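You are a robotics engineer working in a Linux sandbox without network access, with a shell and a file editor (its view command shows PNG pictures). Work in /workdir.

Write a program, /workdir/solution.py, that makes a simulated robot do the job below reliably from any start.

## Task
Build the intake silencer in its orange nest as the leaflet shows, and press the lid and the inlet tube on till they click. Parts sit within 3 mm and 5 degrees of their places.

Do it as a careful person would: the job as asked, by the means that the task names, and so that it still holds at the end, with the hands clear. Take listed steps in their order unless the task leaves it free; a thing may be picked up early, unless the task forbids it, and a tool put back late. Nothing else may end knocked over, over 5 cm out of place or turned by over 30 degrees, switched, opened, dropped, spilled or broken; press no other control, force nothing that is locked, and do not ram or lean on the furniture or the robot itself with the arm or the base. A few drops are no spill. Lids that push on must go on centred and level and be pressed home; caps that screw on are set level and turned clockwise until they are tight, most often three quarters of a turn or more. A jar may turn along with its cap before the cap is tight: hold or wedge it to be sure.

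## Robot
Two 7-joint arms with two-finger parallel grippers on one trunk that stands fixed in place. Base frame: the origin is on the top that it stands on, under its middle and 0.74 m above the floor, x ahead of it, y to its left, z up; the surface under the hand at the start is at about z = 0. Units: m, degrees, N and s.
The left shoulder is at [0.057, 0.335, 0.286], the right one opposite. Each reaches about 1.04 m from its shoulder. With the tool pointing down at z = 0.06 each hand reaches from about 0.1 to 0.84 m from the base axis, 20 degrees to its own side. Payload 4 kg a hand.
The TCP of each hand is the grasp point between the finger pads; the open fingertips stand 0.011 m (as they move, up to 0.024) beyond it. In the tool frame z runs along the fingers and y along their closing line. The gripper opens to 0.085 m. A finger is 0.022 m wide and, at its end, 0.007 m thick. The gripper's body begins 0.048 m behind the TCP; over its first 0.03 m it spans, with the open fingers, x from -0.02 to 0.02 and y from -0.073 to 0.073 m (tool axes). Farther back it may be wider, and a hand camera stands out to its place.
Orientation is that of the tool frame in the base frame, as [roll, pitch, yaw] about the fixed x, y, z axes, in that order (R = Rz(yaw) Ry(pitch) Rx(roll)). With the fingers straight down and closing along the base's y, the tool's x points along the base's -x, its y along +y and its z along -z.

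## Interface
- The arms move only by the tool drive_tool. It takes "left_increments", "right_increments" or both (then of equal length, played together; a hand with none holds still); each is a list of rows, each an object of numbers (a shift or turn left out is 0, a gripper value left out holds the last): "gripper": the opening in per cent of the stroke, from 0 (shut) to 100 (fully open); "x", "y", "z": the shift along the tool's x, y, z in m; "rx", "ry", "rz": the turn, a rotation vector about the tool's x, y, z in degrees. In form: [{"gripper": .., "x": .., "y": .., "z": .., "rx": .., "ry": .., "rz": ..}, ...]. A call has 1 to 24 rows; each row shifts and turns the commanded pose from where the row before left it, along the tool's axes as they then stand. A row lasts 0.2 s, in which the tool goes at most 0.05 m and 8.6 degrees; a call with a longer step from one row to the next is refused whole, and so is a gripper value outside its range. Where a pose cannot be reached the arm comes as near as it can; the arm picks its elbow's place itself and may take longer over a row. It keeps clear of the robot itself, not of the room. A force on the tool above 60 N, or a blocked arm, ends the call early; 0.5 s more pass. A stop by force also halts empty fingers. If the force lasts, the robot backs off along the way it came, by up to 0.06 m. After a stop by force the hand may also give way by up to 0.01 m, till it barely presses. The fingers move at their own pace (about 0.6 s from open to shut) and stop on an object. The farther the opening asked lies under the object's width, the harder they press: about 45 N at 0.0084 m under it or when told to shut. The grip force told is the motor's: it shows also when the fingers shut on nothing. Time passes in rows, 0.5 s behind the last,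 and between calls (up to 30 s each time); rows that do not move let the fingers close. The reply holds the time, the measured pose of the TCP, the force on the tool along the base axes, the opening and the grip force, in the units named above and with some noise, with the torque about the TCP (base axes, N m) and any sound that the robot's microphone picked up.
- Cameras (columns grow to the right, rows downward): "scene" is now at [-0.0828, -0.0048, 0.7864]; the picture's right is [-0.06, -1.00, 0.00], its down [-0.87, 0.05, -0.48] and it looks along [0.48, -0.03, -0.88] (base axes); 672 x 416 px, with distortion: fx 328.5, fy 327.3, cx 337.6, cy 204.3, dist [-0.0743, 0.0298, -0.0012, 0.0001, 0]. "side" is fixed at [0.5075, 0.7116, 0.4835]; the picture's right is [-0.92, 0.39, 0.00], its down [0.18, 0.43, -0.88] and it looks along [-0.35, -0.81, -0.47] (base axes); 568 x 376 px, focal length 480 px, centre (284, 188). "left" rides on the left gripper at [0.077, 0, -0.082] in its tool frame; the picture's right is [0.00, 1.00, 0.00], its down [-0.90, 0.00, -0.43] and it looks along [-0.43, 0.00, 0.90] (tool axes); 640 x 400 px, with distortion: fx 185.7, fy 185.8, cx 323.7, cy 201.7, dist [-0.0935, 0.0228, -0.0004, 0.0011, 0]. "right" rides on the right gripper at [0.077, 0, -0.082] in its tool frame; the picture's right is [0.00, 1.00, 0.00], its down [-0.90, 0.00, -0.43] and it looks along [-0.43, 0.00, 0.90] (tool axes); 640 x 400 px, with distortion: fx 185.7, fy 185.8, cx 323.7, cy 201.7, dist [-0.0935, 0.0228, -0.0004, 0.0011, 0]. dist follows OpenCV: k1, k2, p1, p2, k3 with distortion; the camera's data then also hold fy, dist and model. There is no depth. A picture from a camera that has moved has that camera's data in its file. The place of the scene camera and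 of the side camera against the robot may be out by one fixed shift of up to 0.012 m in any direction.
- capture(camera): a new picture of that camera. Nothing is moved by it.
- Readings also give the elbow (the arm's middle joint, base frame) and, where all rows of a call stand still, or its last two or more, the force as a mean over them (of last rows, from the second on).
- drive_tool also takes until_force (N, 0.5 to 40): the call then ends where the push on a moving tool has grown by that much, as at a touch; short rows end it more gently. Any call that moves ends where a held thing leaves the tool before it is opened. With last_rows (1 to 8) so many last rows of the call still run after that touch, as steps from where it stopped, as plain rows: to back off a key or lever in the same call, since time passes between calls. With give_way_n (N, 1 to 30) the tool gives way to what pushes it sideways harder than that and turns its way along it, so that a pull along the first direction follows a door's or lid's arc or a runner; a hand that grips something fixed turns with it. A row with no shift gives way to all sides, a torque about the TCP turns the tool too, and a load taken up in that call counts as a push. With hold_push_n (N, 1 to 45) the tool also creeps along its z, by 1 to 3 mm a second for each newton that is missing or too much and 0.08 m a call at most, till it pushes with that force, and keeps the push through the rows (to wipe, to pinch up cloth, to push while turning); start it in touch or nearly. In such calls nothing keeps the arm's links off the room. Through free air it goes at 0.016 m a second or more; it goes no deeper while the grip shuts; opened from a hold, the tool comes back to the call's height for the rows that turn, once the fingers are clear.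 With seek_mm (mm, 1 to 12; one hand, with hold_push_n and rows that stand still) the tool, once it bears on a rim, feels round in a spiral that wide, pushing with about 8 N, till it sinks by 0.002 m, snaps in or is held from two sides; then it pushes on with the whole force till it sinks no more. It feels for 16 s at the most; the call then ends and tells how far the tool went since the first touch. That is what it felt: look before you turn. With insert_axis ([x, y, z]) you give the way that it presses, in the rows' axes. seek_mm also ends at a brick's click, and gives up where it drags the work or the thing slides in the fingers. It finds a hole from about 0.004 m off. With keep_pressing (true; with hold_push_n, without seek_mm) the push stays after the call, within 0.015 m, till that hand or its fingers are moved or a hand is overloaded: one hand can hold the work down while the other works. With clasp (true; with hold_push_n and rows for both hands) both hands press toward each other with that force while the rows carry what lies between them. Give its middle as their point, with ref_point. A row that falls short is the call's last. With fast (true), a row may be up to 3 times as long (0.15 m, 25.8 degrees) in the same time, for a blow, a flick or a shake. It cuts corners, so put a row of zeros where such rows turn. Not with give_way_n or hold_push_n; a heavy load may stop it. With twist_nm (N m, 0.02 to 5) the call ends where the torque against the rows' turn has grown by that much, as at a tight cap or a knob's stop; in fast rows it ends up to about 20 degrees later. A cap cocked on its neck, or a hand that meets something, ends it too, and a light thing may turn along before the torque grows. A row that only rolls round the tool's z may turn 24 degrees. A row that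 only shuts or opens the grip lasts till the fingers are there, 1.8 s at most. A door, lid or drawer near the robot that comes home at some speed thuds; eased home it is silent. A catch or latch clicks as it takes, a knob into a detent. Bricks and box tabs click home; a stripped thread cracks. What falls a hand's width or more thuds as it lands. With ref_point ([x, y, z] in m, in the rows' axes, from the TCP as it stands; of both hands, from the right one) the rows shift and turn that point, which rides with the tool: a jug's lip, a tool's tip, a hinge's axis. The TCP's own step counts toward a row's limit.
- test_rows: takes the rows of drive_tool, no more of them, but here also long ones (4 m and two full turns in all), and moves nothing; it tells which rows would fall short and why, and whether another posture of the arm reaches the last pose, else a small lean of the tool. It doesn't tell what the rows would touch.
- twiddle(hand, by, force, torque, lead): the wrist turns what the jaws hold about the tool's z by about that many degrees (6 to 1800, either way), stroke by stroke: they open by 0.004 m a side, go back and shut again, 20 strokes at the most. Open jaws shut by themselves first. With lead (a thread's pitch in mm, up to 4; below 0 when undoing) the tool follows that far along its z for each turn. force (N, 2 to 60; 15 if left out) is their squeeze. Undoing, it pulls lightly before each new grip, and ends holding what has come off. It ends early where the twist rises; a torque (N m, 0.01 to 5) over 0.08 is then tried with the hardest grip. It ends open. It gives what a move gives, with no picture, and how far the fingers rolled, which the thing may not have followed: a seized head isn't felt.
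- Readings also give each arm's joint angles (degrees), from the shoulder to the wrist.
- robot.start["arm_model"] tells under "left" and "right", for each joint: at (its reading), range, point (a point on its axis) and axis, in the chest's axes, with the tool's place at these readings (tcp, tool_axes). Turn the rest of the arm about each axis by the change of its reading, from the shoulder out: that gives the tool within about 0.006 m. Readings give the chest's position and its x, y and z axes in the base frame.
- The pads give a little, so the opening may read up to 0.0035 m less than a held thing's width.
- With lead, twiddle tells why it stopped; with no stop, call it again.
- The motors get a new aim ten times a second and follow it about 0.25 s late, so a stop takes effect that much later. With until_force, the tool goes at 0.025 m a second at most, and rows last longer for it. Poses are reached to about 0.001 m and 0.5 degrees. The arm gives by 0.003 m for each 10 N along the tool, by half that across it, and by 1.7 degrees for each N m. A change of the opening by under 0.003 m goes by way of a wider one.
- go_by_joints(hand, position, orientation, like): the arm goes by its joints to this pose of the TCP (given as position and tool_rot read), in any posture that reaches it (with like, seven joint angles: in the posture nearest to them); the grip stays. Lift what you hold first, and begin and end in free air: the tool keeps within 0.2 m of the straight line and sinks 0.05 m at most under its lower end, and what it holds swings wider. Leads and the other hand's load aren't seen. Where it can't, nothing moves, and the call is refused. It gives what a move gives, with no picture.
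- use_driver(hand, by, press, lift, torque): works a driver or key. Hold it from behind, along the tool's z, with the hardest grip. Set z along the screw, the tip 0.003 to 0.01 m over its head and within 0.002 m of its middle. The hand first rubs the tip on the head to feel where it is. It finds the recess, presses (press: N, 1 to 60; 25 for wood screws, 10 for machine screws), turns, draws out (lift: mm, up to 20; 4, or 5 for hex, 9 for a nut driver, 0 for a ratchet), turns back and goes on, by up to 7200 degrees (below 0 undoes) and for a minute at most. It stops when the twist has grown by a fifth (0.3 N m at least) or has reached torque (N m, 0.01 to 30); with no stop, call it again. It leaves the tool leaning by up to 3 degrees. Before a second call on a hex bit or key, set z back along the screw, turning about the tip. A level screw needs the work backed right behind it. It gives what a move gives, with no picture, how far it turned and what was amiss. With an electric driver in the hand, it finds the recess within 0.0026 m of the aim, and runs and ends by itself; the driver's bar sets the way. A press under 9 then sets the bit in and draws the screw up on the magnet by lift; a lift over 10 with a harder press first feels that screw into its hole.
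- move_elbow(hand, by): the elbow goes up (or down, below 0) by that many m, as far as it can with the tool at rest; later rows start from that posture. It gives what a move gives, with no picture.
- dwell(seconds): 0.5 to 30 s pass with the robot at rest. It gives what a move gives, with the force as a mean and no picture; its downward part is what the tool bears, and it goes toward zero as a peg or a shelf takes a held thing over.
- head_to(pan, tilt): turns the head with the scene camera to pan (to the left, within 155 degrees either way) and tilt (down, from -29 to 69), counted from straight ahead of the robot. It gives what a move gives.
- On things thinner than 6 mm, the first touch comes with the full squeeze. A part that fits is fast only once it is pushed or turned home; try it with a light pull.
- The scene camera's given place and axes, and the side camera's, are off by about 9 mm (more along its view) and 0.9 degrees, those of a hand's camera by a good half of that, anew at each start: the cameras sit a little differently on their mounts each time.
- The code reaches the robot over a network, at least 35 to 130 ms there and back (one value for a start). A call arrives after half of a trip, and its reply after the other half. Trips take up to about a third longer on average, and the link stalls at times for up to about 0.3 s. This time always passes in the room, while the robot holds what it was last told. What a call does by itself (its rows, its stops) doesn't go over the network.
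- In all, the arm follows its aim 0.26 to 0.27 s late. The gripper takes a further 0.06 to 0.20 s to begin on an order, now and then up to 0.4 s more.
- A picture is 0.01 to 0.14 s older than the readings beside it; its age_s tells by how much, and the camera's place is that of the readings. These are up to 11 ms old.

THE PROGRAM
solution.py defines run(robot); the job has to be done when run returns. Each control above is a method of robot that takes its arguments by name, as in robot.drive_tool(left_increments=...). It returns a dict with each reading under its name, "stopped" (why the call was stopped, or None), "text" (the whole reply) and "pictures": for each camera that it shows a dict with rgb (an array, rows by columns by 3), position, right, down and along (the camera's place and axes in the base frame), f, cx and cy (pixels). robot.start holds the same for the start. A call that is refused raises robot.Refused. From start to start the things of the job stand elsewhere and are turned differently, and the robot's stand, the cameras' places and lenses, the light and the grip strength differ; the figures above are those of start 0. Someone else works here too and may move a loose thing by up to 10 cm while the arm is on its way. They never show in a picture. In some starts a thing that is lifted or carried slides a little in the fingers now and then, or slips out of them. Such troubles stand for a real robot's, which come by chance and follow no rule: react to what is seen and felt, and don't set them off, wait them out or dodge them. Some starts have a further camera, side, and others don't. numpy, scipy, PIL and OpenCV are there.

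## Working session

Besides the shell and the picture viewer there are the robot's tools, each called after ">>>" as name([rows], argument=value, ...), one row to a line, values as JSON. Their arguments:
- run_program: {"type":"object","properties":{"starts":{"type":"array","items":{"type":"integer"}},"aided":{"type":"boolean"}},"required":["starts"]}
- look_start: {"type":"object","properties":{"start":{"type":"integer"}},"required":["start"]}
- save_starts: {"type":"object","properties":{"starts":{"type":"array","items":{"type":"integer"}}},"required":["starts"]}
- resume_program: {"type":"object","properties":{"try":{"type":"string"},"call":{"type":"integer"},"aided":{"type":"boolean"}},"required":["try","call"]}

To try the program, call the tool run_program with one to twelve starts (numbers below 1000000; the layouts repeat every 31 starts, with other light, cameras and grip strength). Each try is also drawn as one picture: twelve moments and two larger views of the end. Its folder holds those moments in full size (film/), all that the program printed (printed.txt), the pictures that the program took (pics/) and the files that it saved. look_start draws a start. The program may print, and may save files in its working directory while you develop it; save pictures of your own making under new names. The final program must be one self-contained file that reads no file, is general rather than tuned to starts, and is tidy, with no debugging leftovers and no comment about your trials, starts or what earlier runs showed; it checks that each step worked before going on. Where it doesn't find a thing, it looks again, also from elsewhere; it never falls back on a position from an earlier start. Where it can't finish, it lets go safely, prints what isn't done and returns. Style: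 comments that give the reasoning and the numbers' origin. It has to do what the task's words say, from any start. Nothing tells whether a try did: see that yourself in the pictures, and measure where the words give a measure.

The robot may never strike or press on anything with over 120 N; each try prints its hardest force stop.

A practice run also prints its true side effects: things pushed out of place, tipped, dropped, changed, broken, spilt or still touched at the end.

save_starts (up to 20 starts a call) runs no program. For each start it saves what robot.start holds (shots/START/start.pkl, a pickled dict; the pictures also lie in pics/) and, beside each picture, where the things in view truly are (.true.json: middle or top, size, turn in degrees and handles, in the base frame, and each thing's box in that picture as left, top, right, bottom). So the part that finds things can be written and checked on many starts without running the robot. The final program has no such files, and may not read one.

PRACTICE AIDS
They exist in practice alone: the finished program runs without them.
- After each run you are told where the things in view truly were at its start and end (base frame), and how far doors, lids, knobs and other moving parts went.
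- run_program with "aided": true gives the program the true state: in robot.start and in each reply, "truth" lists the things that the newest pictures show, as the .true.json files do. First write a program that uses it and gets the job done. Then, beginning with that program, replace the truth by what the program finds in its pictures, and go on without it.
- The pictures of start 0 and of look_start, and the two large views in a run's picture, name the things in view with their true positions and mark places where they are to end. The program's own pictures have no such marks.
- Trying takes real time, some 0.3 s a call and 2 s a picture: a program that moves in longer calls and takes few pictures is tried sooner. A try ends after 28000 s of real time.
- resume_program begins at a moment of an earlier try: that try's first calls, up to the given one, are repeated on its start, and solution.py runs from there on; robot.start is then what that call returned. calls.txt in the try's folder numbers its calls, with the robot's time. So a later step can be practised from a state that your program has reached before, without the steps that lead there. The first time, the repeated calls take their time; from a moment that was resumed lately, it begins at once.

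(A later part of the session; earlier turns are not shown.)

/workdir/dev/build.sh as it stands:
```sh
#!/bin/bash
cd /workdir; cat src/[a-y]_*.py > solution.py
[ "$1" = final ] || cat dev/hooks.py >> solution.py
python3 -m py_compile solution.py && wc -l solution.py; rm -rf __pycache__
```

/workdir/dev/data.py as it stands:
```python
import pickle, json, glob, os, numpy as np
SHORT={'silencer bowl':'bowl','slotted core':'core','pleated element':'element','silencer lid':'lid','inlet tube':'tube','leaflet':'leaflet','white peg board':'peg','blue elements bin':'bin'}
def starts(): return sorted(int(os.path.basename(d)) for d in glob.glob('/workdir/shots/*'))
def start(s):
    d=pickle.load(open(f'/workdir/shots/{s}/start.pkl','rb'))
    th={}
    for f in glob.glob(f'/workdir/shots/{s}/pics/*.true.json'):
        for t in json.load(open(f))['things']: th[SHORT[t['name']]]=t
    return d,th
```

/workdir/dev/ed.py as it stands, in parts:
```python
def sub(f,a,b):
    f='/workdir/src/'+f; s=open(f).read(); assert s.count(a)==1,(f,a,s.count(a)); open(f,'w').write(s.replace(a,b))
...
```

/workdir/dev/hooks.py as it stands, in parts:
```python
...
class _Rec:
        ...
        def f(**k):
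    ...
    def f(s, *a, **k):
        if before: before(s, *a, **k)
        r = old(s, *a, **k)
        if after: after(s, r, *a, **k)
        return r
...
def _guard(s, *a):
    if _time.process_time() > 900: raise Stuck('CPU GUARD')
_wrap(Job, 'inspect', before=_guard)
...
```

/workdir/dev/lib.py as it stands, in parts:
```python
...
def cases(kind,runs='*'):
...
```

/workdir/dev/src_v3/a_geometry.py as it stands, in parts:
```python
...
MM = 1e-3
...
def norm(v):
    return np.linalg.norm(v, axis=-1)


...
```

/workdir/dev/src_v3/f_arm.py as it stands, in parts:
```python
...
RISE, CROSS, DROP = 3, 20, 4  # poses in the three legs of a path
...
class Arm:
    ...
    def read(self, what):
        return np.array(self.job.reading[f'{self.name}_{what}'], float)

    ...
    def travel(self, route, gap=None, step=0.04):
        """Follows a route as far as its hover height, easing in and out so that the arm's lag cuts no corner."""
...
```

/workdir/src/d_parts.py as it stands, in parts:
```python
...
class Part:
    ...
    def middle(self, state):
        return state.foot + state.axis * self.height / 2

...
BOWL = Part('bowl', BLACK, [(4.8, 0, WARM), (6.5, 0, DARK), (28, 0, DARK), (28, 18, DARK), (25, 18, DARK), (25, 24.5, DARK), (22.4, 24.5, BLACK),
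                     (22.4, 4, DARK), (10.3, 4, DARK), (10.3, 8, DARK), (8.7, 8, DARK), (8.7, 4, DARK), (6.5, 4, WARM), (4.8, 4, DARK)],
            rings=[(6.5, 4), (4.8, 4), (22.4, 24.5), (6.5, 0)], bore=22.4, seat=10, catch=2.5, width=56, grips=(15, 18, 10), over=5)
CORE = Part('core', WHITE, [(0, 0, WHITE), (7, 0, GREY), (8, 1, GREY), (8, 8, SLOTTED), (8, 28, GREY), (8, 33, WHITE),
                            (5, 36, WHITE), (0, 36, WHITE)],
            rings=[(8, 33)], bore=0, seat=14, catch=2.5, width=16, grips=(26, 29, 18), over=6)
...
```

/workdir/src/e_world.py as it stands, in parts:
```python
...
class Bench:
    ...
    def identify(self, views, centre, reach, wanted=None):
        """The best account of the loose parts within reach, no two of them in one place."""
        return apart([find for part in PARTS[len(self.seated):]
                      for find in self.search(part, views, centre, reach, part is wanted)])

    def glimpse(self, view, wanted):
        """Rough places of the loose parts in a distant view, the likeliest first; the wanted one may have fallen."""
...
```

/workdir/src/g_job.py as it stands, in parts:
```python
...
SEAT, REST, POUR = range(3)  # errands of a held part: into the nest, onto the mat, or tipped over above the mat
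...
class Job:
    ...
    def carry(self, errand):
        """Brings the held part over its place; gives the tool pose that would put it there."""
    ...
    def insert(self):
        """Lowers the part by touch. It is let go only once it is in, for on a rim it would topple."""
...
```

```bash
cd /workdir; sed -n 301,610p src/g_job.py; cat dev/mock.py
```

```text
    def locate(self, part):
        """Finds a part and measures it with the camera of the arm that is to take it."""
        visits = []
        for point in self.leads(part):
            if sum(norm(point - old) < 0.03 for old in visits) > 1:  # a second look may succeed; a third will not
                continue
            visits.append(point)
            guess = self.bench.states.get(part) or self.bench.resting(part, point, UP)
            for arm in self.ranked_arms(part, guess, [SEAT, REST]):
                try:
                    self.use(arm)
                    state = self.inspect(part, point)
                except Upset as upset:
                    self.recover(upset)
                    continue
                if state:
                    return state
                break
            self.bench.states.pop(part, None)
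        raise Stuck(f'the {part.name} was not found')

    # Planning.

    def puts(self, part, grip, errand):
        """Tool poses that end an errand, and their costs. On the mat a part is set upright if that can be."""
        lean, bench = upright_lean(grip), self.bench
        upright = abs(lean) < 50 * DEG  # the hand cannot lean farther over the table
        if errand == SEAT:
            yaw = YAWS if upright else YAWS[:0]
            return poses_holding(bench.home(part).foot, grip.foot, yaw, np.full(len(yaw), lean)), np.zeros(len(yaw))
        height = part.height / 2
        if errand == POUR:  # 30 degrees past level, and as low as the wrist, 48 mm in radius, may then go
            lean, height = lean + 120 * DEG, 0.066
        elif not upright:  # the part goes on its side, for another grasp
            lean, height = (lean - np.sign(lean) * 90 * DEG) * (abs(grip.axis[1]) < 0.5), part.radius
        spots = bench.free_spots(part, self.last_seen.get(part, bench.nest.origin))[:24:3]
        rank, yaw = grid(np.arange(len(spots)), YAWS).T
        middles = spots[rank.astype(int)] + height * UP
        poses = poses_holding(middles, part.middle(grip), yaw, np.full(len(yaw), lean))
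        if upright:
            return poses, 0.15 * rank
        # That next grasp leans 45 degrees over the part's top end, so the hand needs room and reach on that side.
        axes = tool_axes(poses) @ grip.axis
        hand = middles + np.linspace(0.12, WRIST_TO_TCP, 3)[:, None, None] * unit(axes + UP)
        room = clearance(bench.furniture() + [arm.column for arm in self.arms], hand).min(0)
        stretch = np.min([np.abs(norm(hand[-1] - arm.shoulder) - 0.48) for arm in self.arms], 0)
        repeats = sum((norm(middles - old.foot) < 0.05) * (axes @ old.axis > 0.8) for old in self.laid)
        return poses, 0.15 * rank + 6 * ramp(room, 0.11, 0.06) + 6 * ramp(stretch, 0.1, 0.2) + 3 * repeats

    def carries(self, arm, load, errand, start=None):
        """Routes for a held part. The real grip may be 1.5 mm off the planned one, and is granted that."""
        bench, (part, grip, width) = self.bench, load
        top = max([RING_TOP] + [other.seat + other.height for other in bench.seated])
        drop = {SEAT: HEADROOM + top - part.seat, REST: HEADROOM + 4 * MM, POUR: 0.0}[errand]
        shape = hand_shape([width, width + RELEASE], 0.0 if start else 1.5 * MM)
        return arm.routes(*self.puts(part, grip, errand), shape, bench.things(skip=part), drop,
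                          load_shape(part, grip), start, batches=4 if start else 8)

    def plan(self, arm, part, state, errands):
        """A grasp for the first of the errands that can be done, with the route to it."""
        bench = self.bench
        things = bench.things(skip=part)
        lying = abs(state.axis[2]) < 0.2
        ways = [(errand, False) for errand in errands] + [(REST, True)] * int(lying)
        for (errand, by_ends), spare in itertools.product(ways, SPARES):
            poses, costs, width = grasps(part, state, bench.floor(part.middle(state)), by_ends)
            grips = [in_hand(part, state, *frame(pose), by_ends) for pose in poses]
            for failed in self.failed_grasps:
                costs += 2 * (norm(poses[:, :3] - failed[:3]) < 4 * MM) * (norm(wrap(poses - failed)[:, 3:]) < 8 * DEG)
            verdicts = {}  # many grasps give the same grip, and so the same prospects at the other end
            for i, grip in enumerate(grips):
                key = tuple(np.round(np.r_[grip.foot, 0.03 * grip.axis], 4))
                if key not in verdicts:
                    puts, lean = self.puts(part, grip, errand)[0][:len(YAWS)], abs(upright_lean(grip))
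                    room = arm.room(puts, hand_shape([width, width + RELEASE]), [TABLE] + things).max(initial=0)
                    cost = 3 * min(lean, 2.0) + 3 * (lean > 50 * DEG) + 0.6 * ramp(room, 2 * MM, 0.5 * MM)
                    verdicts[key] = cost if room > 0.5 * MM else np.inf
                costs[i] += verdicts[key]
            good = np.flatnonzero(np.isfinite(costs))
            drop = max(0.035, (2 * part.radius if lying else part.height) + 5 * MM)
            picks = arm.routes(poses[good], costs[good], hand_shape([width, width + spare]),
                               things + [part.solid(state, -3 * MM)], drop)
            for pick in itertools.islice(picks, 10):
                for carry in itertools.islice(self.carries(arm, Load(part, grips[good[pick.goal]], width), errand, pick), 2):
                    if arm is not self.arm or arm.allowed(pick, carry):
                        return Plan(pick, width, spare, errand, costs[good[pick.goal]] + 4 * (errand == REST))
        return None

    def ranked_arms(self, part, state, errands):
        """The arm at work stays at work unless the other has a clearly better grasp."""
        costs = {}
        for arm in (self.arm, self.other(self.arm)):
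            plan = self.plan(arm, part, state, errands)
            costs[arm] = (plan.cost if plan else 99) + 0.7 * (arm is not self.arm)
            if costs[arm] < 0.7:
                return [arm, self.other(arm)]
        return sorted(costs, key=costs.get)

    # Handling.

    def transfer(self, part, errands):
        """Takes a part to the nest or to a better place; says whether it is now in the nest."""
        state = self.locate(part)
        if self.bench.traps(part, state):
            self.tip_out()
        elif self.pick(part, state, errands) == SEAT:
            self.insert()
            return True
        else:
            self.set_down()
        return False

    def tip_out(self):
        """Lifts the bowl, pours the core onto the mat from 3 cm up, and seats the bowl again."""
        bench = self.bench
        bench.states.pop(CORE, None)
        self.use(self.ranked_arms(BOWL, bench.home(BOWL), [POUR])[0])
        self.pick(BOWL, bench.home(BOWL), [POUR])
        bench.seated.pop()
        self.last_seen[CORE] = np.r_[self.carry(POUR)[:2], CORE.radius]
        self.insert()
        self.confirm(BOWL)

    def pick(self, part, state, errands):
        """Grips a part for one of these errands, and gives that errand."""
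        arm = self.arm
        plan = self.plan(arm, part, state, errands)
        if plan is None:
            self.use(self.other(arm))
            raise Upset(f'no grasp for the {part.name}')
        grasp = plan.route.path[-1]
        self.failed_grasps.append(grasp)  # struck off again once the part is in the fingers
        arm.travel(plan.route, plan.width + plan.spare)
        if part not in self.bench.seated:  # someone may have moved a loose part meanwhile
            find = self.bench.measure(part, [arm.picture()], state)
            if find.score < 0.7 * SURE or norm(part.middle(find.state) - part.middle(state)) > 3 * MM:
                raise Upset(f'the {part.name} is no longer where it was')
        if arm.plumb(grasp[2], 4 * MM, grasp, until_force=6):
            raise Upset(f'a finger met something beside the {part.name}')
        arm.open_to(0)
        if abs(arm.gap - plan.width) > 4 * MM:  # the pads give by up to 3.5 mm
            arm.open_to(plan.width + plan.spare)
            raise Upset(f'the fingers did not close on the {part.name}')
        self.load = Load(part, in_hand(part, state, arm.position, arm.axes, plan.width != part.width), plan.width)
        self.bench.states.pop(part)
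        self.failed_grasps.clear()
        return plan.errand

    def held_state(self):
        return State(self.arm.position + self.arm.axes @ self.load.grip.foot, self.arm.axes @ self.load.grip.axis)

    def holding(self):
        return self.load is not None and self.arm.gap > 0.7 * self.load.width  # the bowl may hang by its spigot

    def carry(self, errand):
        """Brings the held part over its place; gives the tool pose that would put it there."""
        arm = self.arm
        route = next(filter(arm.allowed, itertools.islice(self.carries(arm, self.load, errand), 12)), None)
        if route is None:
            raise Upset(f'no way to carry the {self.load.part.name}')
        arm.travel(route, step=0.03)
        return route.path[-1]

    def check_grip(self):
        """Sees whether the upright part in the fingers has slid along its axis, and allows for that."""
        arm, (part, grip, _) = self.arm, self.load
        if not self.holding():
            raise Upset(f'the {part.name} has left the fingers')
        state, views = self.held_state(), [arm.picture()]
        covers, shifts = self.bench.covers(part, part.middle(state)), np.arange(-14, 9)[:, None] * MM * state.axis
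        across = arm.axes[:, 1]  # one view cannot tell depth from height, but the pads hold the part sideways
        free = np.array([np.r_[3 * MM * state.axis, 0, 0, 0], np.r_[0.5 * MM * across, 0, 0, 0],
                         np.r_[0.3 * MM * np.cross(across, state.axis), 0, 0, 0], np.r_[0, 0, 0, 3 * DEG * across]])
        seen, fit = max((part.refine(views, State(state.foot + shift, state.axis), covers, free, (2, 1.5, 1.5))
                         for shift in (0, shifts[part.rate(views, state, shifts, covers).argmax()])), key=lambda result: result[1])
        slide = (part.middle(seen) - part.middle(state)) @ state.axis
        if fit > 0.5 and abs(slide) > 2 * MM:  # less is within the error of this measure
            self.load = self.load._replace(grip=State(grip.foot + slide * grip.axis, grip.axis))

    def excess(self):
        """How far the held part is above its seat."""
        return self.held_state().foot[2] - self.load.part.seat

    def lower(self, depth, force, step=2 * MM, over=None):
        """Goes down until it meets this force; slowly, since the arm's lag adds 4 N for each 5 mm/s."""
        self.arm.plumb(self.arm.position[2] - depth, step, over, until_force=force)

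    def insert(self):
        """Lowers the part by touch. It is let go only once it is in, for on a rim it would topple."""
        arm, part = self.arm, self.load.part
        goal = self.carry(SEAT)
        hover, self.clicked = arm.position[2], False
        for radius in (1.4 * MM, 2.6 * MM):  # the parts have about 1 mm of play
            self.check_grip()
            self.lower(self.excess() + 3 * MM, 4, over=goal)
            if part.snaps:
                self.press_in()
            else:
                self.feel_round(goal, radius)
            if self.clicked or self.excess() < part.catch:
                return self.release()
            arm.plumb(hover, 5 * MM)
        raise Upset(f'the {part.name} stopped short of its seat')

    def feel_round(self, goal, radius):
        """Tries six places round the goal, lifting in between: dragged over a rim, the core would tip in the pads."""
        for nudge in radius * heading(YAWS[::4]):
            if self.excess() < self.load.part.catch:
                return
            self.arm.plumb(self.arm.position[2] + 3 * MM, 3 * MM)
            self.lower(self.excess() + 3 * MM, 4, over=goal + np.r_[nudge, 0, 0])

    def press_in(self):
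        """Finds the catch and presses with 18 N; the pads hold some 25 N before they slip."""
        if not self.clicked:
            self.arm.seek(18)
        if not self.clicked and self.excess() < self.load.part.catch:
            self.lower(self.excess() + 8 * MM, 18, MM)

    def push_home(self, part):
        """Presses on the middle of a part with the shut fingertips, which can push harder than the pads hold."""
        top = self.bench.home(part).foot + (part.height + part.catch + 2 * MM) * UP
        goal = self.go(poses_holding(top, [0, 0, tip_reach(0)], YAWS, 0 * YAWS), 0 * YAWS, 0, drop=0.02)
        hover = self.arm.position[2]
        self.lower(hover - goal[2] + part.catch + 4 * MM, 4, over=goal)
        if not self.clicked:
            self.lower(part.catch + 0.016, 36, MM)  # the arm gives 11 mm under that force
        self.arm.plumb(hover, 8 * MM)
        if not self.clicked:
            raise Upset(f'the {part.name} did not click')

    def set_down(self):
        goal = self.carry(REST)
        self.lower(self.arm.position[2] - goal[2] + 4 * MM, 3, over=goal)
        self.laid.append(self.held_state())
        self.release()

    def release(self):
        """Takes the load off, opens a little and rises clear."""
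        arm, (part, _, width) = self.arm, self.load
        if norm(arm.give) > 0:
            arm.drive([(arm.position, arm.aim[1])] * 2)
        self.note(part, self.held_state())
        self.load = None
        arm.open_to(width + RELEASE)
        arm.plumb(arm.position[2] + part.height + 0.01, 0.012)

    def confirm(self, part):
        """Counts a part as seated if two pictures show it well within the task's 3 mm and 5 degrees."""
        bench, home = self.bench, self.bench.home(part)
        views = self.look_twice(home.foot + part.height * UP, distance=0.14)
        level = bench.measure(part, views, home)
        state = bench.measure(part, views, level.state, FREE).state
        if level.score < 0.8 * SURE:
            raise Upset(f'the {part.name} is not seen in the nest')
        off = part.middle(state) - part.middle(home)
        if norm(off[:2]) > 2.6 * MM or abs(off[2]) > 2.8 * MM or angle_between(state.axis, UP) > 4 * DEG:
            raise Upset(f'the {part.name} does not sit true')
        bench.states[part], self.clicked = home, False
        if part in (CORE, ELEMENT):  # the part before is still loose, and still to be seen
            before = bench.seated[-1]
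            if bench.measure(before, views, bench.home(before)).score < 0.3:
                bench.states.pop(bench.seated.pop())
                raise Upset(f'the {before.name} has left the nest')
        bench.seated.append(part)
        print(f'the {part.name} is seated')

    def recover(self, upset):
        """Ends with empty fingers, clear of everything."""
        print('trouble:', upset)
        arm = self.arm
        for step in (self.release,) if self.clicked else (self.set_down, self.put_down_here):  # never lift the stack
            try:
                if self.holding():
                    return step()
            except Upset as again:
                print('trouble:', again)
        if self.load:
            self.last_seen[self.load.part], self.load = np.r_[arm.position[:2], 0.015], None
        if arm.position[2] < 0.15:
            arm.plumb(arm.position[2] + 0.04, 0.015, until_force=20)

    def put_down_here(self):
        self.lower(self.held_state().foot[2] + self.load.part.height, 4)
        self.release()

    def withdraw(self):
        if self.load:
            self.recover(Upset(f'the {self.load.part.name} is still held'))
        self.persist(self.make_way)


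def run(robot):
    job = Job(robot)
    for stage in (job.build, job.withdraw):
        try:
            stage()
        except Exception as reason:  # whatever ends the work, nothing stays in the fingers or under the hand
            print('stopped:', repr(reason))
    left = PARTS[len(job.bench.seated) if job.bench else 0:]
    print('not done: ' + ', '.join(part.name for part in left) if left else 'the silencer is built')
"""Kinematic stand-in for the robot: checks the planner on all layouts with true states."""
from lib import *
B={**pickle.load(open('/workdir/dev/bench2_0.pkl','rb')),**pickle.load(open('/workdir/dev/bench2_1.pkl','rb'))}
class Mock:
    Refused=RuntimeError
    def __init__(s,d): s.start=d; s.r=dict(d); s.n=0; s.rows=0
    def test_rows(s,**k): return {'text':'every row is in reach'}
    def drive_tool(s,**k):
        s.n+=1
        for arm in s.job.arms:
            rows=k.get(arm.name+'_increments')
            if not rows: continue
            p,R,q=arm.position,arm.axes,arm.joints[None]; s.r=dict(s.r); assert len(rows)<=24
            for r in rows:
                d=np.array([r.get(c,0) for c in 'xyz']); w=np.array([r.get(c,0) for c in ('rx','ry','rz')]); assert norm(d)<=.05 and norm(w)<=8.6,(d,w)
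                p=p+R@d; R=R@Rotation.from_rotvec(w,degrees=True).as_matrix(); x,y,z=R.T; s.rows+=1
                q,pts,e=arm.follow(q,np.r_[p,np.arctan2(-y[0],y[1]),np.arctan2(x[2],-z[2])][None])
                if 'gripper' in r: s.r[arm.name+'_finger_gap']=r['gripper']*.00085
            s.r[arm.name+'_position']=p; s.r[arm.name+'_tool_rot']=Rotation.from_matrix(R).as_euler('xyz',degrees=True); s.r[arm.name+'_joint angles']=np.degrees(q[0]); s.elbow=pts[0,3]
        s.r['stopped']=None; s.r['text']=''; return s.r
def true_state(part,t):
    if t['tilt']<20: ax=UP
    else: ax=heading(np.radians(t['yaw']))
    return State(np.array(t['centre'])-ax*part.height/2,ax)
def setup(s):
    d,th=start(s); m=Mock(d); job=m.job=Job(m); b=B[s]
    job.bench=Bench(Spot(*b[0]),Spot(*b[1]),b[2])
    if 'peg' in th: job.bench.board=Spot(np.array(th['peg']['centre'])*[1,1,0],np.radians(th['peg']['yaw']))
    for part in PARTS:
        if part.name in th: job.note(part,true_state(part,th[part.name]))
    return job,m
class FV:
    def __init__(s,arm): s.position=arm.position+arm.axes@arm.camera; s.axes=arm.axes@np.array([[0,1,0],[-.9,0,-.43],[-.43,0,.9]]).T
Arm.picture=lambda a: FV(a)
def play(job,part,may=True):
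    msg=''
    for k in range(4):
        st=job.bench.states[part]; job.use(job.ranked_arms(part,st,[SEAT,REST])[0]); arm=job.arm
        v=[job.look(part.middle(st))]; job.look(part.middle(st),v)
        p=job.plan(arm,part,st,[SEAT,REST] if may else [REST])
        if p is None: return msg+f'{part.name}:NOPLAN'
        arm.travel(p.route,p.width); arm.plumb(p.route.path[-1,2],.02); g=in_hand(part,st,arm.position+np.random.normal(0,.0006,3),arm.axes,p.width!=part.width); job.load=Load(part,g,p.width); job.bench.states.pop(part)
        msg+=f'{part.name}:{arm.name[0]}{round(arm.pose[4]/DEG)}'+('' if (p.errand==SEAT) else 'R')+('n' if p.spare<.01 else '')+('E' if p.width!=part.width else '')+' '
        goal=job.carry(p.errand); arm.plumb(goal[2],.02,goal); job.release()
        if (p.errand==SEAT):
            job.bench.states[part]=job.bench.home(part); pt=job.bench.home(part).foot+part.height*UP
            
            if part.snaps: job.clicked=True; job.push_home(part); job.clicked=False
            job.look_twice(pt,distance=.14); job.bench.seated.append(part)
        if (p.errand==SEAT) or not may: return msg
    return msg+'LOOP'
if __name__=='__main__':
  for s in (map(int,sys.argv[1:]) if sys.argv[1:] else range(31)):
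    t=time.time(); job,m=setup(s); msg=''
    try:
        for job.arm in job.arms: job.park()
        msg+=str([np.round(a.position[:2],2).tolist() for a in job.arms])
        for arm in job.arms:
            job.use(arm); vs=[]; ys=[]
            for dist in (.24,.15,.22,.14): vs.append(job.look(job.bench.nest.origin+PLATE_TOP*UP,vs[-2:],dist,bool(vs))); ys.append(round(arm.pose[3]/DEG))
            if s%8==0: msg+=f' {ys} '
        if s in (24,25): msg+=play(job,CORE,False)
        for part in PARTS:
            if part in job.bench.states: msg+=play(job,part)
            if part is BOWL and os.environ.get('POUR'):
                st=job.bench.home(BOWL); job.use(job.ranked_arms(BOWL,st,[POUR])[0]); arm=job.arm; p=job.plan(arm,BOWL,st,[POUR])
                if p is None: msg+='POUR:NOPLAN'; break
                arm.travel(p.route,p.width); arm.plumb(p.route.path[-1,2],.02); job.load=Load(BOWL,in_hand(BOWL,st,arm.position+np.random.normal(0,.0006,3),arm.axes,False),p.width); job.bench.states.pop(BOWL); job.bench.seated.pop()
                msg+=f'POUR {arm.name} {np.round(arm.pose[3:]/DEG)} z{arm.pose[2]/MM:.1f} spare {p.spare}'; g=job.carry(POUR); msg+=f' -> {np.round(g[:3],3)} {np.round(g[3:]/DEG)}'; job.carry(SEAT); job.load=None; break
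        job.park()
    except Upset as e: msg+=' UPSET '+str(e)
    print(s,msg,m.n,m.rows,round(time.time()-t),flush=True)
```

```bash
cd /workdir; cat dev/ed.py; cat dev/lib.py; cat dev/corehooks.py; cat dev/drophooks.py
```

```text
def sub(f,a,b):
    f='/workdir/src/'+f; s=open(f).read(); assert s.count(a)==1,(f,a,s.count(a)); open(f,'w').write(s.replace(a,b))
def span(f,a,b,new):
    f='/workdir/src/'+f; s=open(f).read(); assert s.count(a)==1,(f,a,s.count(a)); i=s.index(a); j=s.index(b,i) if b else len(s); open(f,'w').write(s[:i]+new+s[j:])
import sys,time,glob,pickle,os; sys.path.insert(0,'/workdir/dev')
from data import *
for _f in sorted(glob.glob('/workdir/src/[a-y]_*.py')): exec(compile(open(_f).read(),_f,'exec'))
def getpic(f): return list(pickle.load(open(f,'rb'))['pictures'].values())[0]
def mk(f,mount=None,rows=240):
    p=getpic(f); v=View(p); v.rgb=p['rgb']; v.usable[rows:]=0
    return v if mount is None else v.remounted(mount)
def tile(v,centre,pts=(),half=0.05,size=300,gamma=0.6,text=''):
    c=v.project(centre); h=max(8,v.focal[0]*half/max((centre-v.position)@v.axes[:,2],.02)); k=size/(2*h)
    M=np.array([[k,0,size/2-k*c[0]],[0,k,size/2-k*c[1]]])
    rgb=v.rgb/max(np.percentile(v.rgb,99),1); rgb=(255*np.clip(rgb,0,1)**gamma).astype(np.uint8)
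    im=cv2.warpAffine(rgb,M,(size,size),flags=cv2.INTER_CUBIC)
    for P,col in pts:
        for u in v.project(P)@M[:,:2].T+M[:,2]:
            if abs(u).max()<2000: cv2.circle(im,(int(u[0]*16),int(u[1]*16)),12,col,-1,cv2.LINE_AA,4)
    cv2.putText(im,text,(3,14),0,.45,(255,255,0),1,cv2.LINE_AA)
    return im
def outl(part,v,st,covers=()):
    A=axes_along(st.axis); return st.foot+part.outline(v,st.foot,A,list(covers))[0]@A.T
def save(ims,cols=6,out='/tmp/a.png'):
    ims=list(ims); cols=min(cols,len(ims)); ims+= [np.zeros_like(ims[0])]*(-len(ims)%cols)
    cv2.imwrite(out,np.vstack([np.hstack(ims[i:i+cols]) for i in range(0,len(ims),cols)])[...,::-1])
BYNAME={p.name:p for p in PARTS}
_vc={}
def cases(kind,runs='*'):
    for f in sorted(glob.glob(f'/workdir/dev/cases/{runs}.pkl')+glob.glob(f'/workdir/runs/{runs}/cases.pkl')):
        cs,pics=pickle.load(open(f,'rb'))
        for c in cs:
            c.setdefault('run',f.split('/')[-2])
            if c['kind']!=kind: continue
            vs=[]
            for d in c['views']:
                p=pics[d['index']]; v=View(p); v.rgb=p['rgb']; v.position=d['position']; v.axes=d['axes']
                v.usable=np.unpackbits(d['usable']).reshape(v.usable.shape).astype(np.float32); vs.append(v)
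            b=Bench(Spot(*c['nest']),Spot(*c['leaflet']),c['mat']); b.board=c['board'] and Spot(*c['board'])
            b.seated=[BYNAME[n] for n in c['seated']]; b.states={BYNAME[n]:State(*s) for n,s in c['states'].items()}
            c['tag']=f"{c['run'].replace('_start',':')}#{c['n']}"
            yield c,b,vs
def matimg(v):
    pal=np.array([[0,110,0],[255,120,0],[255,230,0],[0,80,255],[255,255,255],[150,0,150]],np.float32)
    w=copy.copy(v); w.rgb=np.clip(np.tensordot(v.materials,pal,(0,0)),0,255)*(0.3+0.7*v.usable[...,None]); return w
def seen(v,p,m=15):
    u=v.project(np.array(p)); return sample(cv2.erode(v.usable,np.ones((m,m)),borderValue=0),u[None])[0]>.99


# forced drops of the core over the nest (test only)
_rng = [None]; _left = [2]; _carry = Job.carry
def _c(s, direct):
    goal = _carry(s, direct); part = s.load.part
    if _rng[0] is None: _rng[0] = np.random.default_rng(int(s.robot.start['pictures']['scene']['rgb'].sum()))
    if direct == SEAT and part is CORE and _left[0]:
        _left[0] -= 1; r = _rng[0].uniform(5 * MM, 26 * MM); a = _rng[0].uniform(0, 7)
        s.arm.drive([(s.arm.aim[0] + r * heading(np.array(a)), s.arm.aim[1])] * 2)
        s.arm.open_to(s.load.width + 0.02); s.call('dwell', seconds=1.0); s.arm.plumb(s.arm.position[2] + 0.02, 0.01); s.arm.open_to(0)
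        s.robot.capture(camera='scene'); t = _truth.get(part.name)
        print(_n(), 'DROPPED', part.name, 'off', _r(r), 'now', _r(t['centre'] - s.bench.nest.origin, n=0), 'tilt', t['tilt'])
        raise Upset('forced drop')
    return goal
Job.carry = _c
_confirm = Job.confirm
def _cf(s, part):
    _confirm(s, part)
    if part is CORE: print('FINAL core', _truth['core']['tilt'], _truth['core']['centre']); raise Stuck('test ends here')
Job.confirm = _cf


# forced drops over the nest (test only)
_rng = [None]; _dropped = set(); _carry = Job.carry
def _c(s, direct):
    goal = _carry(s, direct); part = s.load.part
    if _rng[0] is None:
        _rng[0] = np.random.default_rng(int(s.robot.start['pictures']['scene']['rgb'].sum()))
        _dropped.update(_rng[0].permutation(len(PARTS))[:2].tolist())
    if direct == SEAT and PARTS.index(part) not in _dropped:
        _dropped.add(PARTS.index(part)); r = _rng[0].uniform(2 * MM, 24 * MM); a = _rng[0].uniform(0, 7)
        s.arm.drive([(s.arm.aim[0] + r * heading(np.array(a)), s.arm.aim[1])] * 2)
        s.arm.open_to(s.load.width + 0.02); s.call('dwell', seconds=1.0); s.arm.plumb(s.arm.position[2] + 0.02, 0.01); s.arm.open_to(0)
        s.robot.capture(camera='scene'); t = _truth.get(part.name)
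        print(_n(), 'DROPPED', part.name, 'off', _r(r), 'now', _r(t['centre'] - s.bench.nest.origin, n=0), 'tilt', t['tilt'])
        if len(_dropped) == 3: s.load = None; s.arm.unwind(); print(_n(), 'UNWOUND', _r(s.arm.position), _r(s.arm.joints - s.arm.rest, 1 / DEG, 0)); s.last_seen[part] = s.bench.nest.origin + 0.015 * UP
        raise Upset('forced drop')
    return goal
Job.carry = _c
```

```bash
cd /workdir; cat > /tmp/e.py <<'EOF'
import sys; sys.path.insert(0,'/workdir/dev')
from ed import *
sub('g_job.py','''        self.last_seen[CORE] = np.r_[self.carry(POUR)[:2], CORE.radius]
        self.insert()
''','''        route = self.carry(POUR)
        self.last_seen[CORE] = np.r_[route.path[-1, :2], CORE.radius]
        self.arm.travel(route._replace(path=route.path[::-1], hover=route.path[RISE - 1, 2]))  # back the same way
        self.insert()
''')
sub('g_job.py','''"""Brings the held part over its place; gives the tool pose that would put it there."""''','''"""Brings the held part over its place, by a route whose last pose would put it there."""''')
sub('g_job.py','''        arm.travel(route, step=0.03)
        return route.path[-1]
''','''        arm.travel(route, step=0.03)
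        return route
''')
sub('g_job.py','goal = self.carry(SEAT)','goal = self.carry(SEAT).path[-1]')
sub('g_job.py','goal = self.carry(REST)','goal = self.carry(REST).path[-1]')
s=open('/workdir/dev/mock.py').read()
s=s.replace("goal=job.carry(p.errand);","goal=job.carry(p.errand).path[-1];")
s=s.replace("g=job.carry(POUR);","r=job.carry(POUR); g=r.path[-1]; arm.travel(r._replace(path=r.path[::-1],hover=r.path[RISE-1,2]));")
open('/workdir/dev/mock.py','w').write(s)
EOF
python3 /tmp/e.py; cd dev; export OMP_NUM_THREADS=1; (POUR=1 timeout 550 python3 mock.py 1 3 5 7 9 11 13 15 17 19 21 23 25 27 29 2>&1 | grep -v -i 'gimbal\|as_euler' | cut -c1-200 > /tmp/m1.txt &  POUR=1 timeout 550 python3 mock.py 0 2 4 6 8 10 12 14 16 18 20 22 24 26 28 30 2>&1 | grep -v -i 'gimbal\|as_euler' | cut -c1-200 > /tmp/m2.txt; wait); cat /tmp/m1.txt /tmp/m2.txt | sed 's/\[\[.*\]\]//'
```

```text
  stop = self.job.call('drive_tool', **{f'{self.name}_increments': rows}, **options)
1 bowl:r0 POUR right [-75. -30.] z41.2 spare 0.02 -> [0.217 0.132 0.062] [-75.  90.] 33 397 8
3 bowl:r0 POUR right [-135.  -30.] z41.2 spare 0.02 -> [0.345 0.197 0.063] [-90.  90.] 32 391 8
5 bowl:r-10 POUR right [-135.  -30.] z41.2 spare 0.02 -> [0.181 0.24  0.063] [-60.  90.] 33 420 10
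7 bowl:r0 POUR right [105. -30.] z41.2 spare 0.02 -> [0.465 0.15  0.064] [150.  90.] 32 398 8
9 bowl:r0 POUR right [-135.  -30.] z41.2 spare 0.02 -> [0.441 0.064 0.064] [-90.  90.] 32 390 8
11 bowl:r0 POUR right [-105.  -30.] z41.2 spare 0.02 -> [0.213 0.232 0.063] [-90.  90.] 32 415 8
13 bowl:r0 POUR right [-135.  -30.] z41.2 spare 0.02 -> [0.262 0.014 0.064] [-75.  90.] 33 395 10
15 bowl:l0 POUR left [120. -30.] z41.2 spare 0.02 -> [0.389 0.278 0.062] [90. 90.] 34 411 10
17 bowl:r0 POUR right [-75. -30.] z41.2 spare 0.02 -> [0.21  0.228 0.064] [-90.  90.] 32 396 8
19 bowl:l0 POUR left [105. -30.] z41.2 spare 0.02 -> [0.192 0.081 0.063] [30. 90.] 33 417 9
21 bowl:r0 POUR right [-120.  -30.] z41.2 spare 0.02 -> [ 0.407 -0.093  0.063] [-225.   90.] 32 409 8
23 bowl:l0 POUR left [105. -30.] z41.2 spare 0.02 -> [0.34  0.244 0.064] [60. 90.] 34 400 10
25 core:r0R bowl:r0 POUR right [-120.  -30.] z41.2 spare 0.02 -> [0.239 0.099 0.064] [-45.  90.] 41 460 10
27 bowl:l0 POUR left [ 45. -30.] z41.2 spare 0.02 -> [0.355 0.218 0.063] [75. 90.] 34 423 8
29 bowl:l-10 POUR left [120. -30.] z41.2 spare 0.02 -> [0.267 0.291 0.063] [90. 90.] 32 409 9
  stop = self.job.call('drive_tool', **{f'{self.name}_increments': rows}, **options)
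0  [150, 60, -30, 150]  [-150, -60, 30, -150] bowl:r0 POUR right [-135.  -30.] z41.2 spare 0.02 -> [0.143 0.138 0.063] [-45.  90.] 33 396 9
2 bowl:l20 POUR left [ 90. -30.] z41.2 spare 0.02 -> [0.544 0.228 0.063] [105.  90.] 34 412 7
4 bowl:l0 POUR left [150. -30.] z41.2 spare 0.02 -> [0.257 0.229 0.062] [60. 90.] 33 419 11
6 bowl:r0 POUR right [-150.  -30.] z41.2 spare 0.02 -> [0.122 0.193 0.063] [-45.  90.] 32 399 8
8  [150, 60, -30, 150]  [-150, -60, 30, -150] bowl:r-10 POUR right [-75. -30.] z41.2 spare 0.02 -> [ 0.086 -0.201  0.064] [60. 90.] 34 483 8
10 bowl:r0 POUR right [150. -30.] z41.2 spare 0.02 -> [ 0.177 -0.243  0.063] [45. 90.] 33 403 8
12 bowl:r0 POUR right [-165.  -30.] z41.2 spare 0.02 -> [0.277 0.01  0.064] [-45.  90.] 31 417 9
14 bowl:l0 POUR left [135. -30.] z41.2 spare 0.02 -> [0.174 0.164 0.064] [45. 90.] 34 434 10
16  [165, 75, -15, 165]  [-150, -60, 30, -150] bowl:r0 POUR right [-150.  -30.] z41.2 spare 0.02 -> [0.215 0.245 0.063] [-75.  90.] 33 395 9
18 bowl:r0 POUR right [-135.  -30.] z41.2 spare 0.02 -> [0.237 0.19  0.064] [-75.  90.] 33 391 7
20 bowl:r0 POUR right [-120.  -30.] z41.2 spare 0.02 -> [0.181 0.144 0.062] [-60.  90.] 33 391 7
22 bowl:r0 POUR right [-105.  -30.] z41.2 spare 0.02 -> [0.251 0.139 0.064] [-75.  90.] 33 397 6
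24  [150, 60, -30, 150]  [-150, -60, 30, -150] core:r0R bowl:l0 POUR left [ 60. -30.] z41.2 spare 0.02 -> [ 0.132 -0.196  0.063] [75. 90.] 42 486 9
26 bowl:r10 POUR right [-45. -30.] z41.2 spare 0.02 -> [0.309 0.193 0.063] [-90.  90.] 33 399 9
28 bowl:l0 POUR left [ 45. -30.] z41.2 spare 0.02 -> [ 0.271 -0.24   0.063] [105.  90.] 35 440 8
30 bowl:r0 POUR right [-150.  -30.] z41.2 spare 0.02 -> [ 0.258 -0.067  0.063] [-45.  90.] 31 400 8
```

```bash
cd /workdir; export OMP_NUM_THREADS=1; grep -n -i 'bowl' runs/018_start90/printed.txt | cut -c1-170 | head -20; cat > /tmp/t.py <<'EOF'
import sys; sys.path.insert(0,'/workdir/dev')
from lib import *
n=0
for c,b,vs in cases('close','018_start90'):
    t=c['truth']['bowl']
    if c['wanted']=='bowl' and t['tilt']>100 and norm(np.array(t['centre'])-c['centre'])<0.1:
        t0=time.time(); f=b.identify(vs,c['centre'],c['reach'],BOWL).get(BOWL)
        print(c['tag'],t['tilt'],f and (round(f.score,2),np.round((BOWL.middle(f.state)-t['centre'])/MM,1),np.round(f.state.axis,2)),round(time.time()-t0,1)); n+=1
        if n>4: break
n=0
for c,b,vs in cases('head','018_start90'):
    t=c['truth']['bowl']
    if c['wanted']=='bowl' and t['tilt']>100:
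        g=[f for f in b.glimpse(vs[0],BOWL) if f.part is BOWL][:4]
        print(c['tag'],[(round(f.score,2),round(norm(BOWL.middle(f.state)-t['centre'])/MM)) for f in g]); n+=1
        if n>3: break
EOF
timeout 500 python3 /tmp/t.py
```

```text
1:#7 head lid at [347.0, -445.0, 18.0] tilt 0 err [17.0, -13.0, -0.8] t0 s0.88; tube at [113.0, -221.0, 23.0] tilt 0 err [13.0, -5.0, 0.0] t0 s0.83; core at [431.0, -7.0,
6:#45 identify bowl [45.0, -118.0, 12.0] | tube at [99.0, -216.0, 23.0] tilt 0 err [-1.2, 0.5, 0.0] t0 s0.80; bowl at [53.0, -120.0, 12.0] tilt 0 err [-0.9, 0.5, -0.7] t0
7:#46 PICK left bowl at [53.0, -120.0, 12.0] tilt 0 err [-0.9, 0.5, -0.7] t0 yaw/lean [90.0, 0.0] direct 20.0
11:#60 identify bowl [268.0, -101.0, 15.0] | bowl at [149.0, -111.0, 28.0] tilt 90 err [15.1, -6.6, 15.0] t180 s0.38
12:#63 head lid at [325.0, -440.0, 18.0] tilt 0 err [-4.7, -7.9, -0.8] t0 s0.88; tube at [91.0, -216.0, 23.0] tilt 0 err [-8.7, 0.1, 0.0] t0 s0.83; core at [409.0, -2.0, 
13:#70 identify bowl [257.0, -96.0, 22.0] | bowl at [144.0, -112.0, 28.0] tilt 90 err [9.8, -7.8, 15.0] t180 s0.40
14:#74 head lid at [315.0, -432.0, 18.0] tilt 0 err [-14.7, 0.1, -0.8] t0 s0.90; core at [401.0, 2.0, 18.0] tilt 0 err [-4.7, 5.1, 0.0] t0 s0.86; tube at [83.0, -212.0, 2
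15:#76 head core at [411.0, -6.0, 18.0] tilt 0 err [5.3, -2.9, 0.0] t0 s0.88; lid at [329.0, -446.0, 18.0] tilt 0 err [-0.7, -13.9, -0.8] t0 s0.86; element at [217.0, 62.
16:#78 head lid at [321.0, -434.0, 18.0] tilt 0 err [-8.7, -1.9, -0.8] t0 s0.86; core at [405.0, 2.0, 18.0] tilt 0 err [-0.7, 5.1, 0.0] t0 s0.81; element at [209.0, 70.0,
17:#80 head lid at [323.0, -438.0, 18.0] tilt 0 err [-6.7, -5.9, -0.8] t0 s0.86; element at [215.0, 68.0, 15.0] tilt 0 err [-3.7, 6.1, -0.8] t0 s0.85; tube at [89.0, -216
18:#87 identify bowl [318.0, -296.0, 25.0] | lid at [332.0, -431.0, 18.0] tilt 0 err [1.8, 0.8, -0.8] t0 s0.62
19:#94 identify bowl [430.0, -99.0, 20.0] | core at [406.0, -2.0, 18.0] tilt 0 err [-0.3, 0.6, 0.0] t0 s0.80; bowl at [308.0, -94.0, 38.0] tilt 90 err [173.7, 9.6, 25.0] 
20:#101 identify bowl [350.0, 39.0, 20.0] | core at [406.0, -2.0, 18.0] tilt 0 err [0.5, 1.2, 0.0] t0 s0.90; element at [219.0, 61.0, 15.0] tilt 0 err [-0.2, -0.6, -0.8] 
21:#108 identify bowl [190.0, 39.0, 20.0] | element at [219.0, 63.0, 15.0] tilt 0 err [0.4, 0.8, -0.8] t0 s0.84
22:#118 identify bowl [110.0, -99.0, 20.0] | tube at [99.0, -216.0, 23.0] tilt 0 err [-1.0, 0.3, 0.0] t0 s0.78
23:#125 identify bowl [190.0, -238.0, 20.0] | tube at [99.0, -215.0, 23.0] tilt 0 err [-0.8, 0.7, 0.0] t0 s0.67; core at [311.0, -260.0, 30.0] tilt 0 err [-95.4, -257.3, 
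24:#134 identify bowl [350.0, -238.0, 20.0] | bowl at [303.0, -133.0, 38.0] tilt 90 err [169.1, -28.9, 25.0] t180 s0.37
25:#141 identify bowl [430.0, 178.0, 20.0] | 
26:#148 identify bowl [270.0, 221.0, 20.0] | 
27:#155 identify bowl [110.0, 178.0, 20.0] | 
018:90#118 180 (np.float64(0.8), array([-1.3,  0.1, -0.7]), array([ 0.,  0., -1.])) 2.0Traceback (most recent call last):
  File "/tmp/t.py", line 13, in <module>
    if c['wanted']=='bowl' and t['tilt']>100:
       ~^^^^^^^^^^
KeyError: 'wanted'
```

```bash
cd /workdir; export OMP_NUM_THREADS=1; cat > /tmp/t.py <<'EOF'
import sys; sys.path.insert(0,'/workdir/dev')
from lib import *
n=0
for c,b,vs in cases('head','018_start90'):
    t=c['truth']['bowl']
    if t['tilt']>100:
        g=[f for f in b.glimpse(vs[0],BOWL) if f.part is BOWL][:6]
        print(c['tag'],[(round(float(f.score),2),round(norm(BOWL.middle(f.state)-t['centre'])/MM)) for f in g]); n+=1
        if n>4: break
EOF
timeout 500 python3 /tmp/t.py
python3 - <<'EOF'
s=open('/workdir/dev/corehooks.py').read()
s=s.replace("_left = [2]","_left = [1]").replace("uniform(5 * MM, 26 * MM)","uniform(7 * MM, 17 * MM)")
open('/workdir/dev/corehooks.py','w').write(s)
EOF
dev/build.sh; cat dev/corehooks.py >> solution.py
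```

```text
018:90#63 [(0.79, 7), (0.59, 367), (0.59, 15), (0.57, 368), (0.56, 184), (0.54, 369)]
018:90#74 [(0.8, 14), (0.58, 355), (0.58, 354), (0.57, 19), (0.55, 185), (0.54, 360)]
018:90#76 [(0.79, 6), (0.6, 16), (0.58, 376), (0.56, 178), (0.56, 189), (0.55, 178)]
018:90#78 [(0.77, 11), (0.62, 362), (0.59, 17), (0.55, 184), (0.54, 361), (0.53, 195)]
018:90#80 [(0.78, 7), (0.58, 364), (0.57, 16), (0.56, 365), (0.55, 185), (0.55, 192)]
1859 solution.py
```

```bash
cd /workdir; python3 - <<'EOF'
s=open('/workdir/dev/corehooks.py').read()
s=s.replace("_left = [1]","_left = [2]").replace("uniform(7 * MM, 17 * MM)","uniform(5 * MM, 26 * MM)")
open('/workdir/dev/corehooks.py','w').write(s)
EOF
dev/build.sh; cat dev/corehooks.py >> solution.py; sed -i 's/process_time() > 900/process_time() > 500/' solution.py
```

```text
1859 solution.py
```

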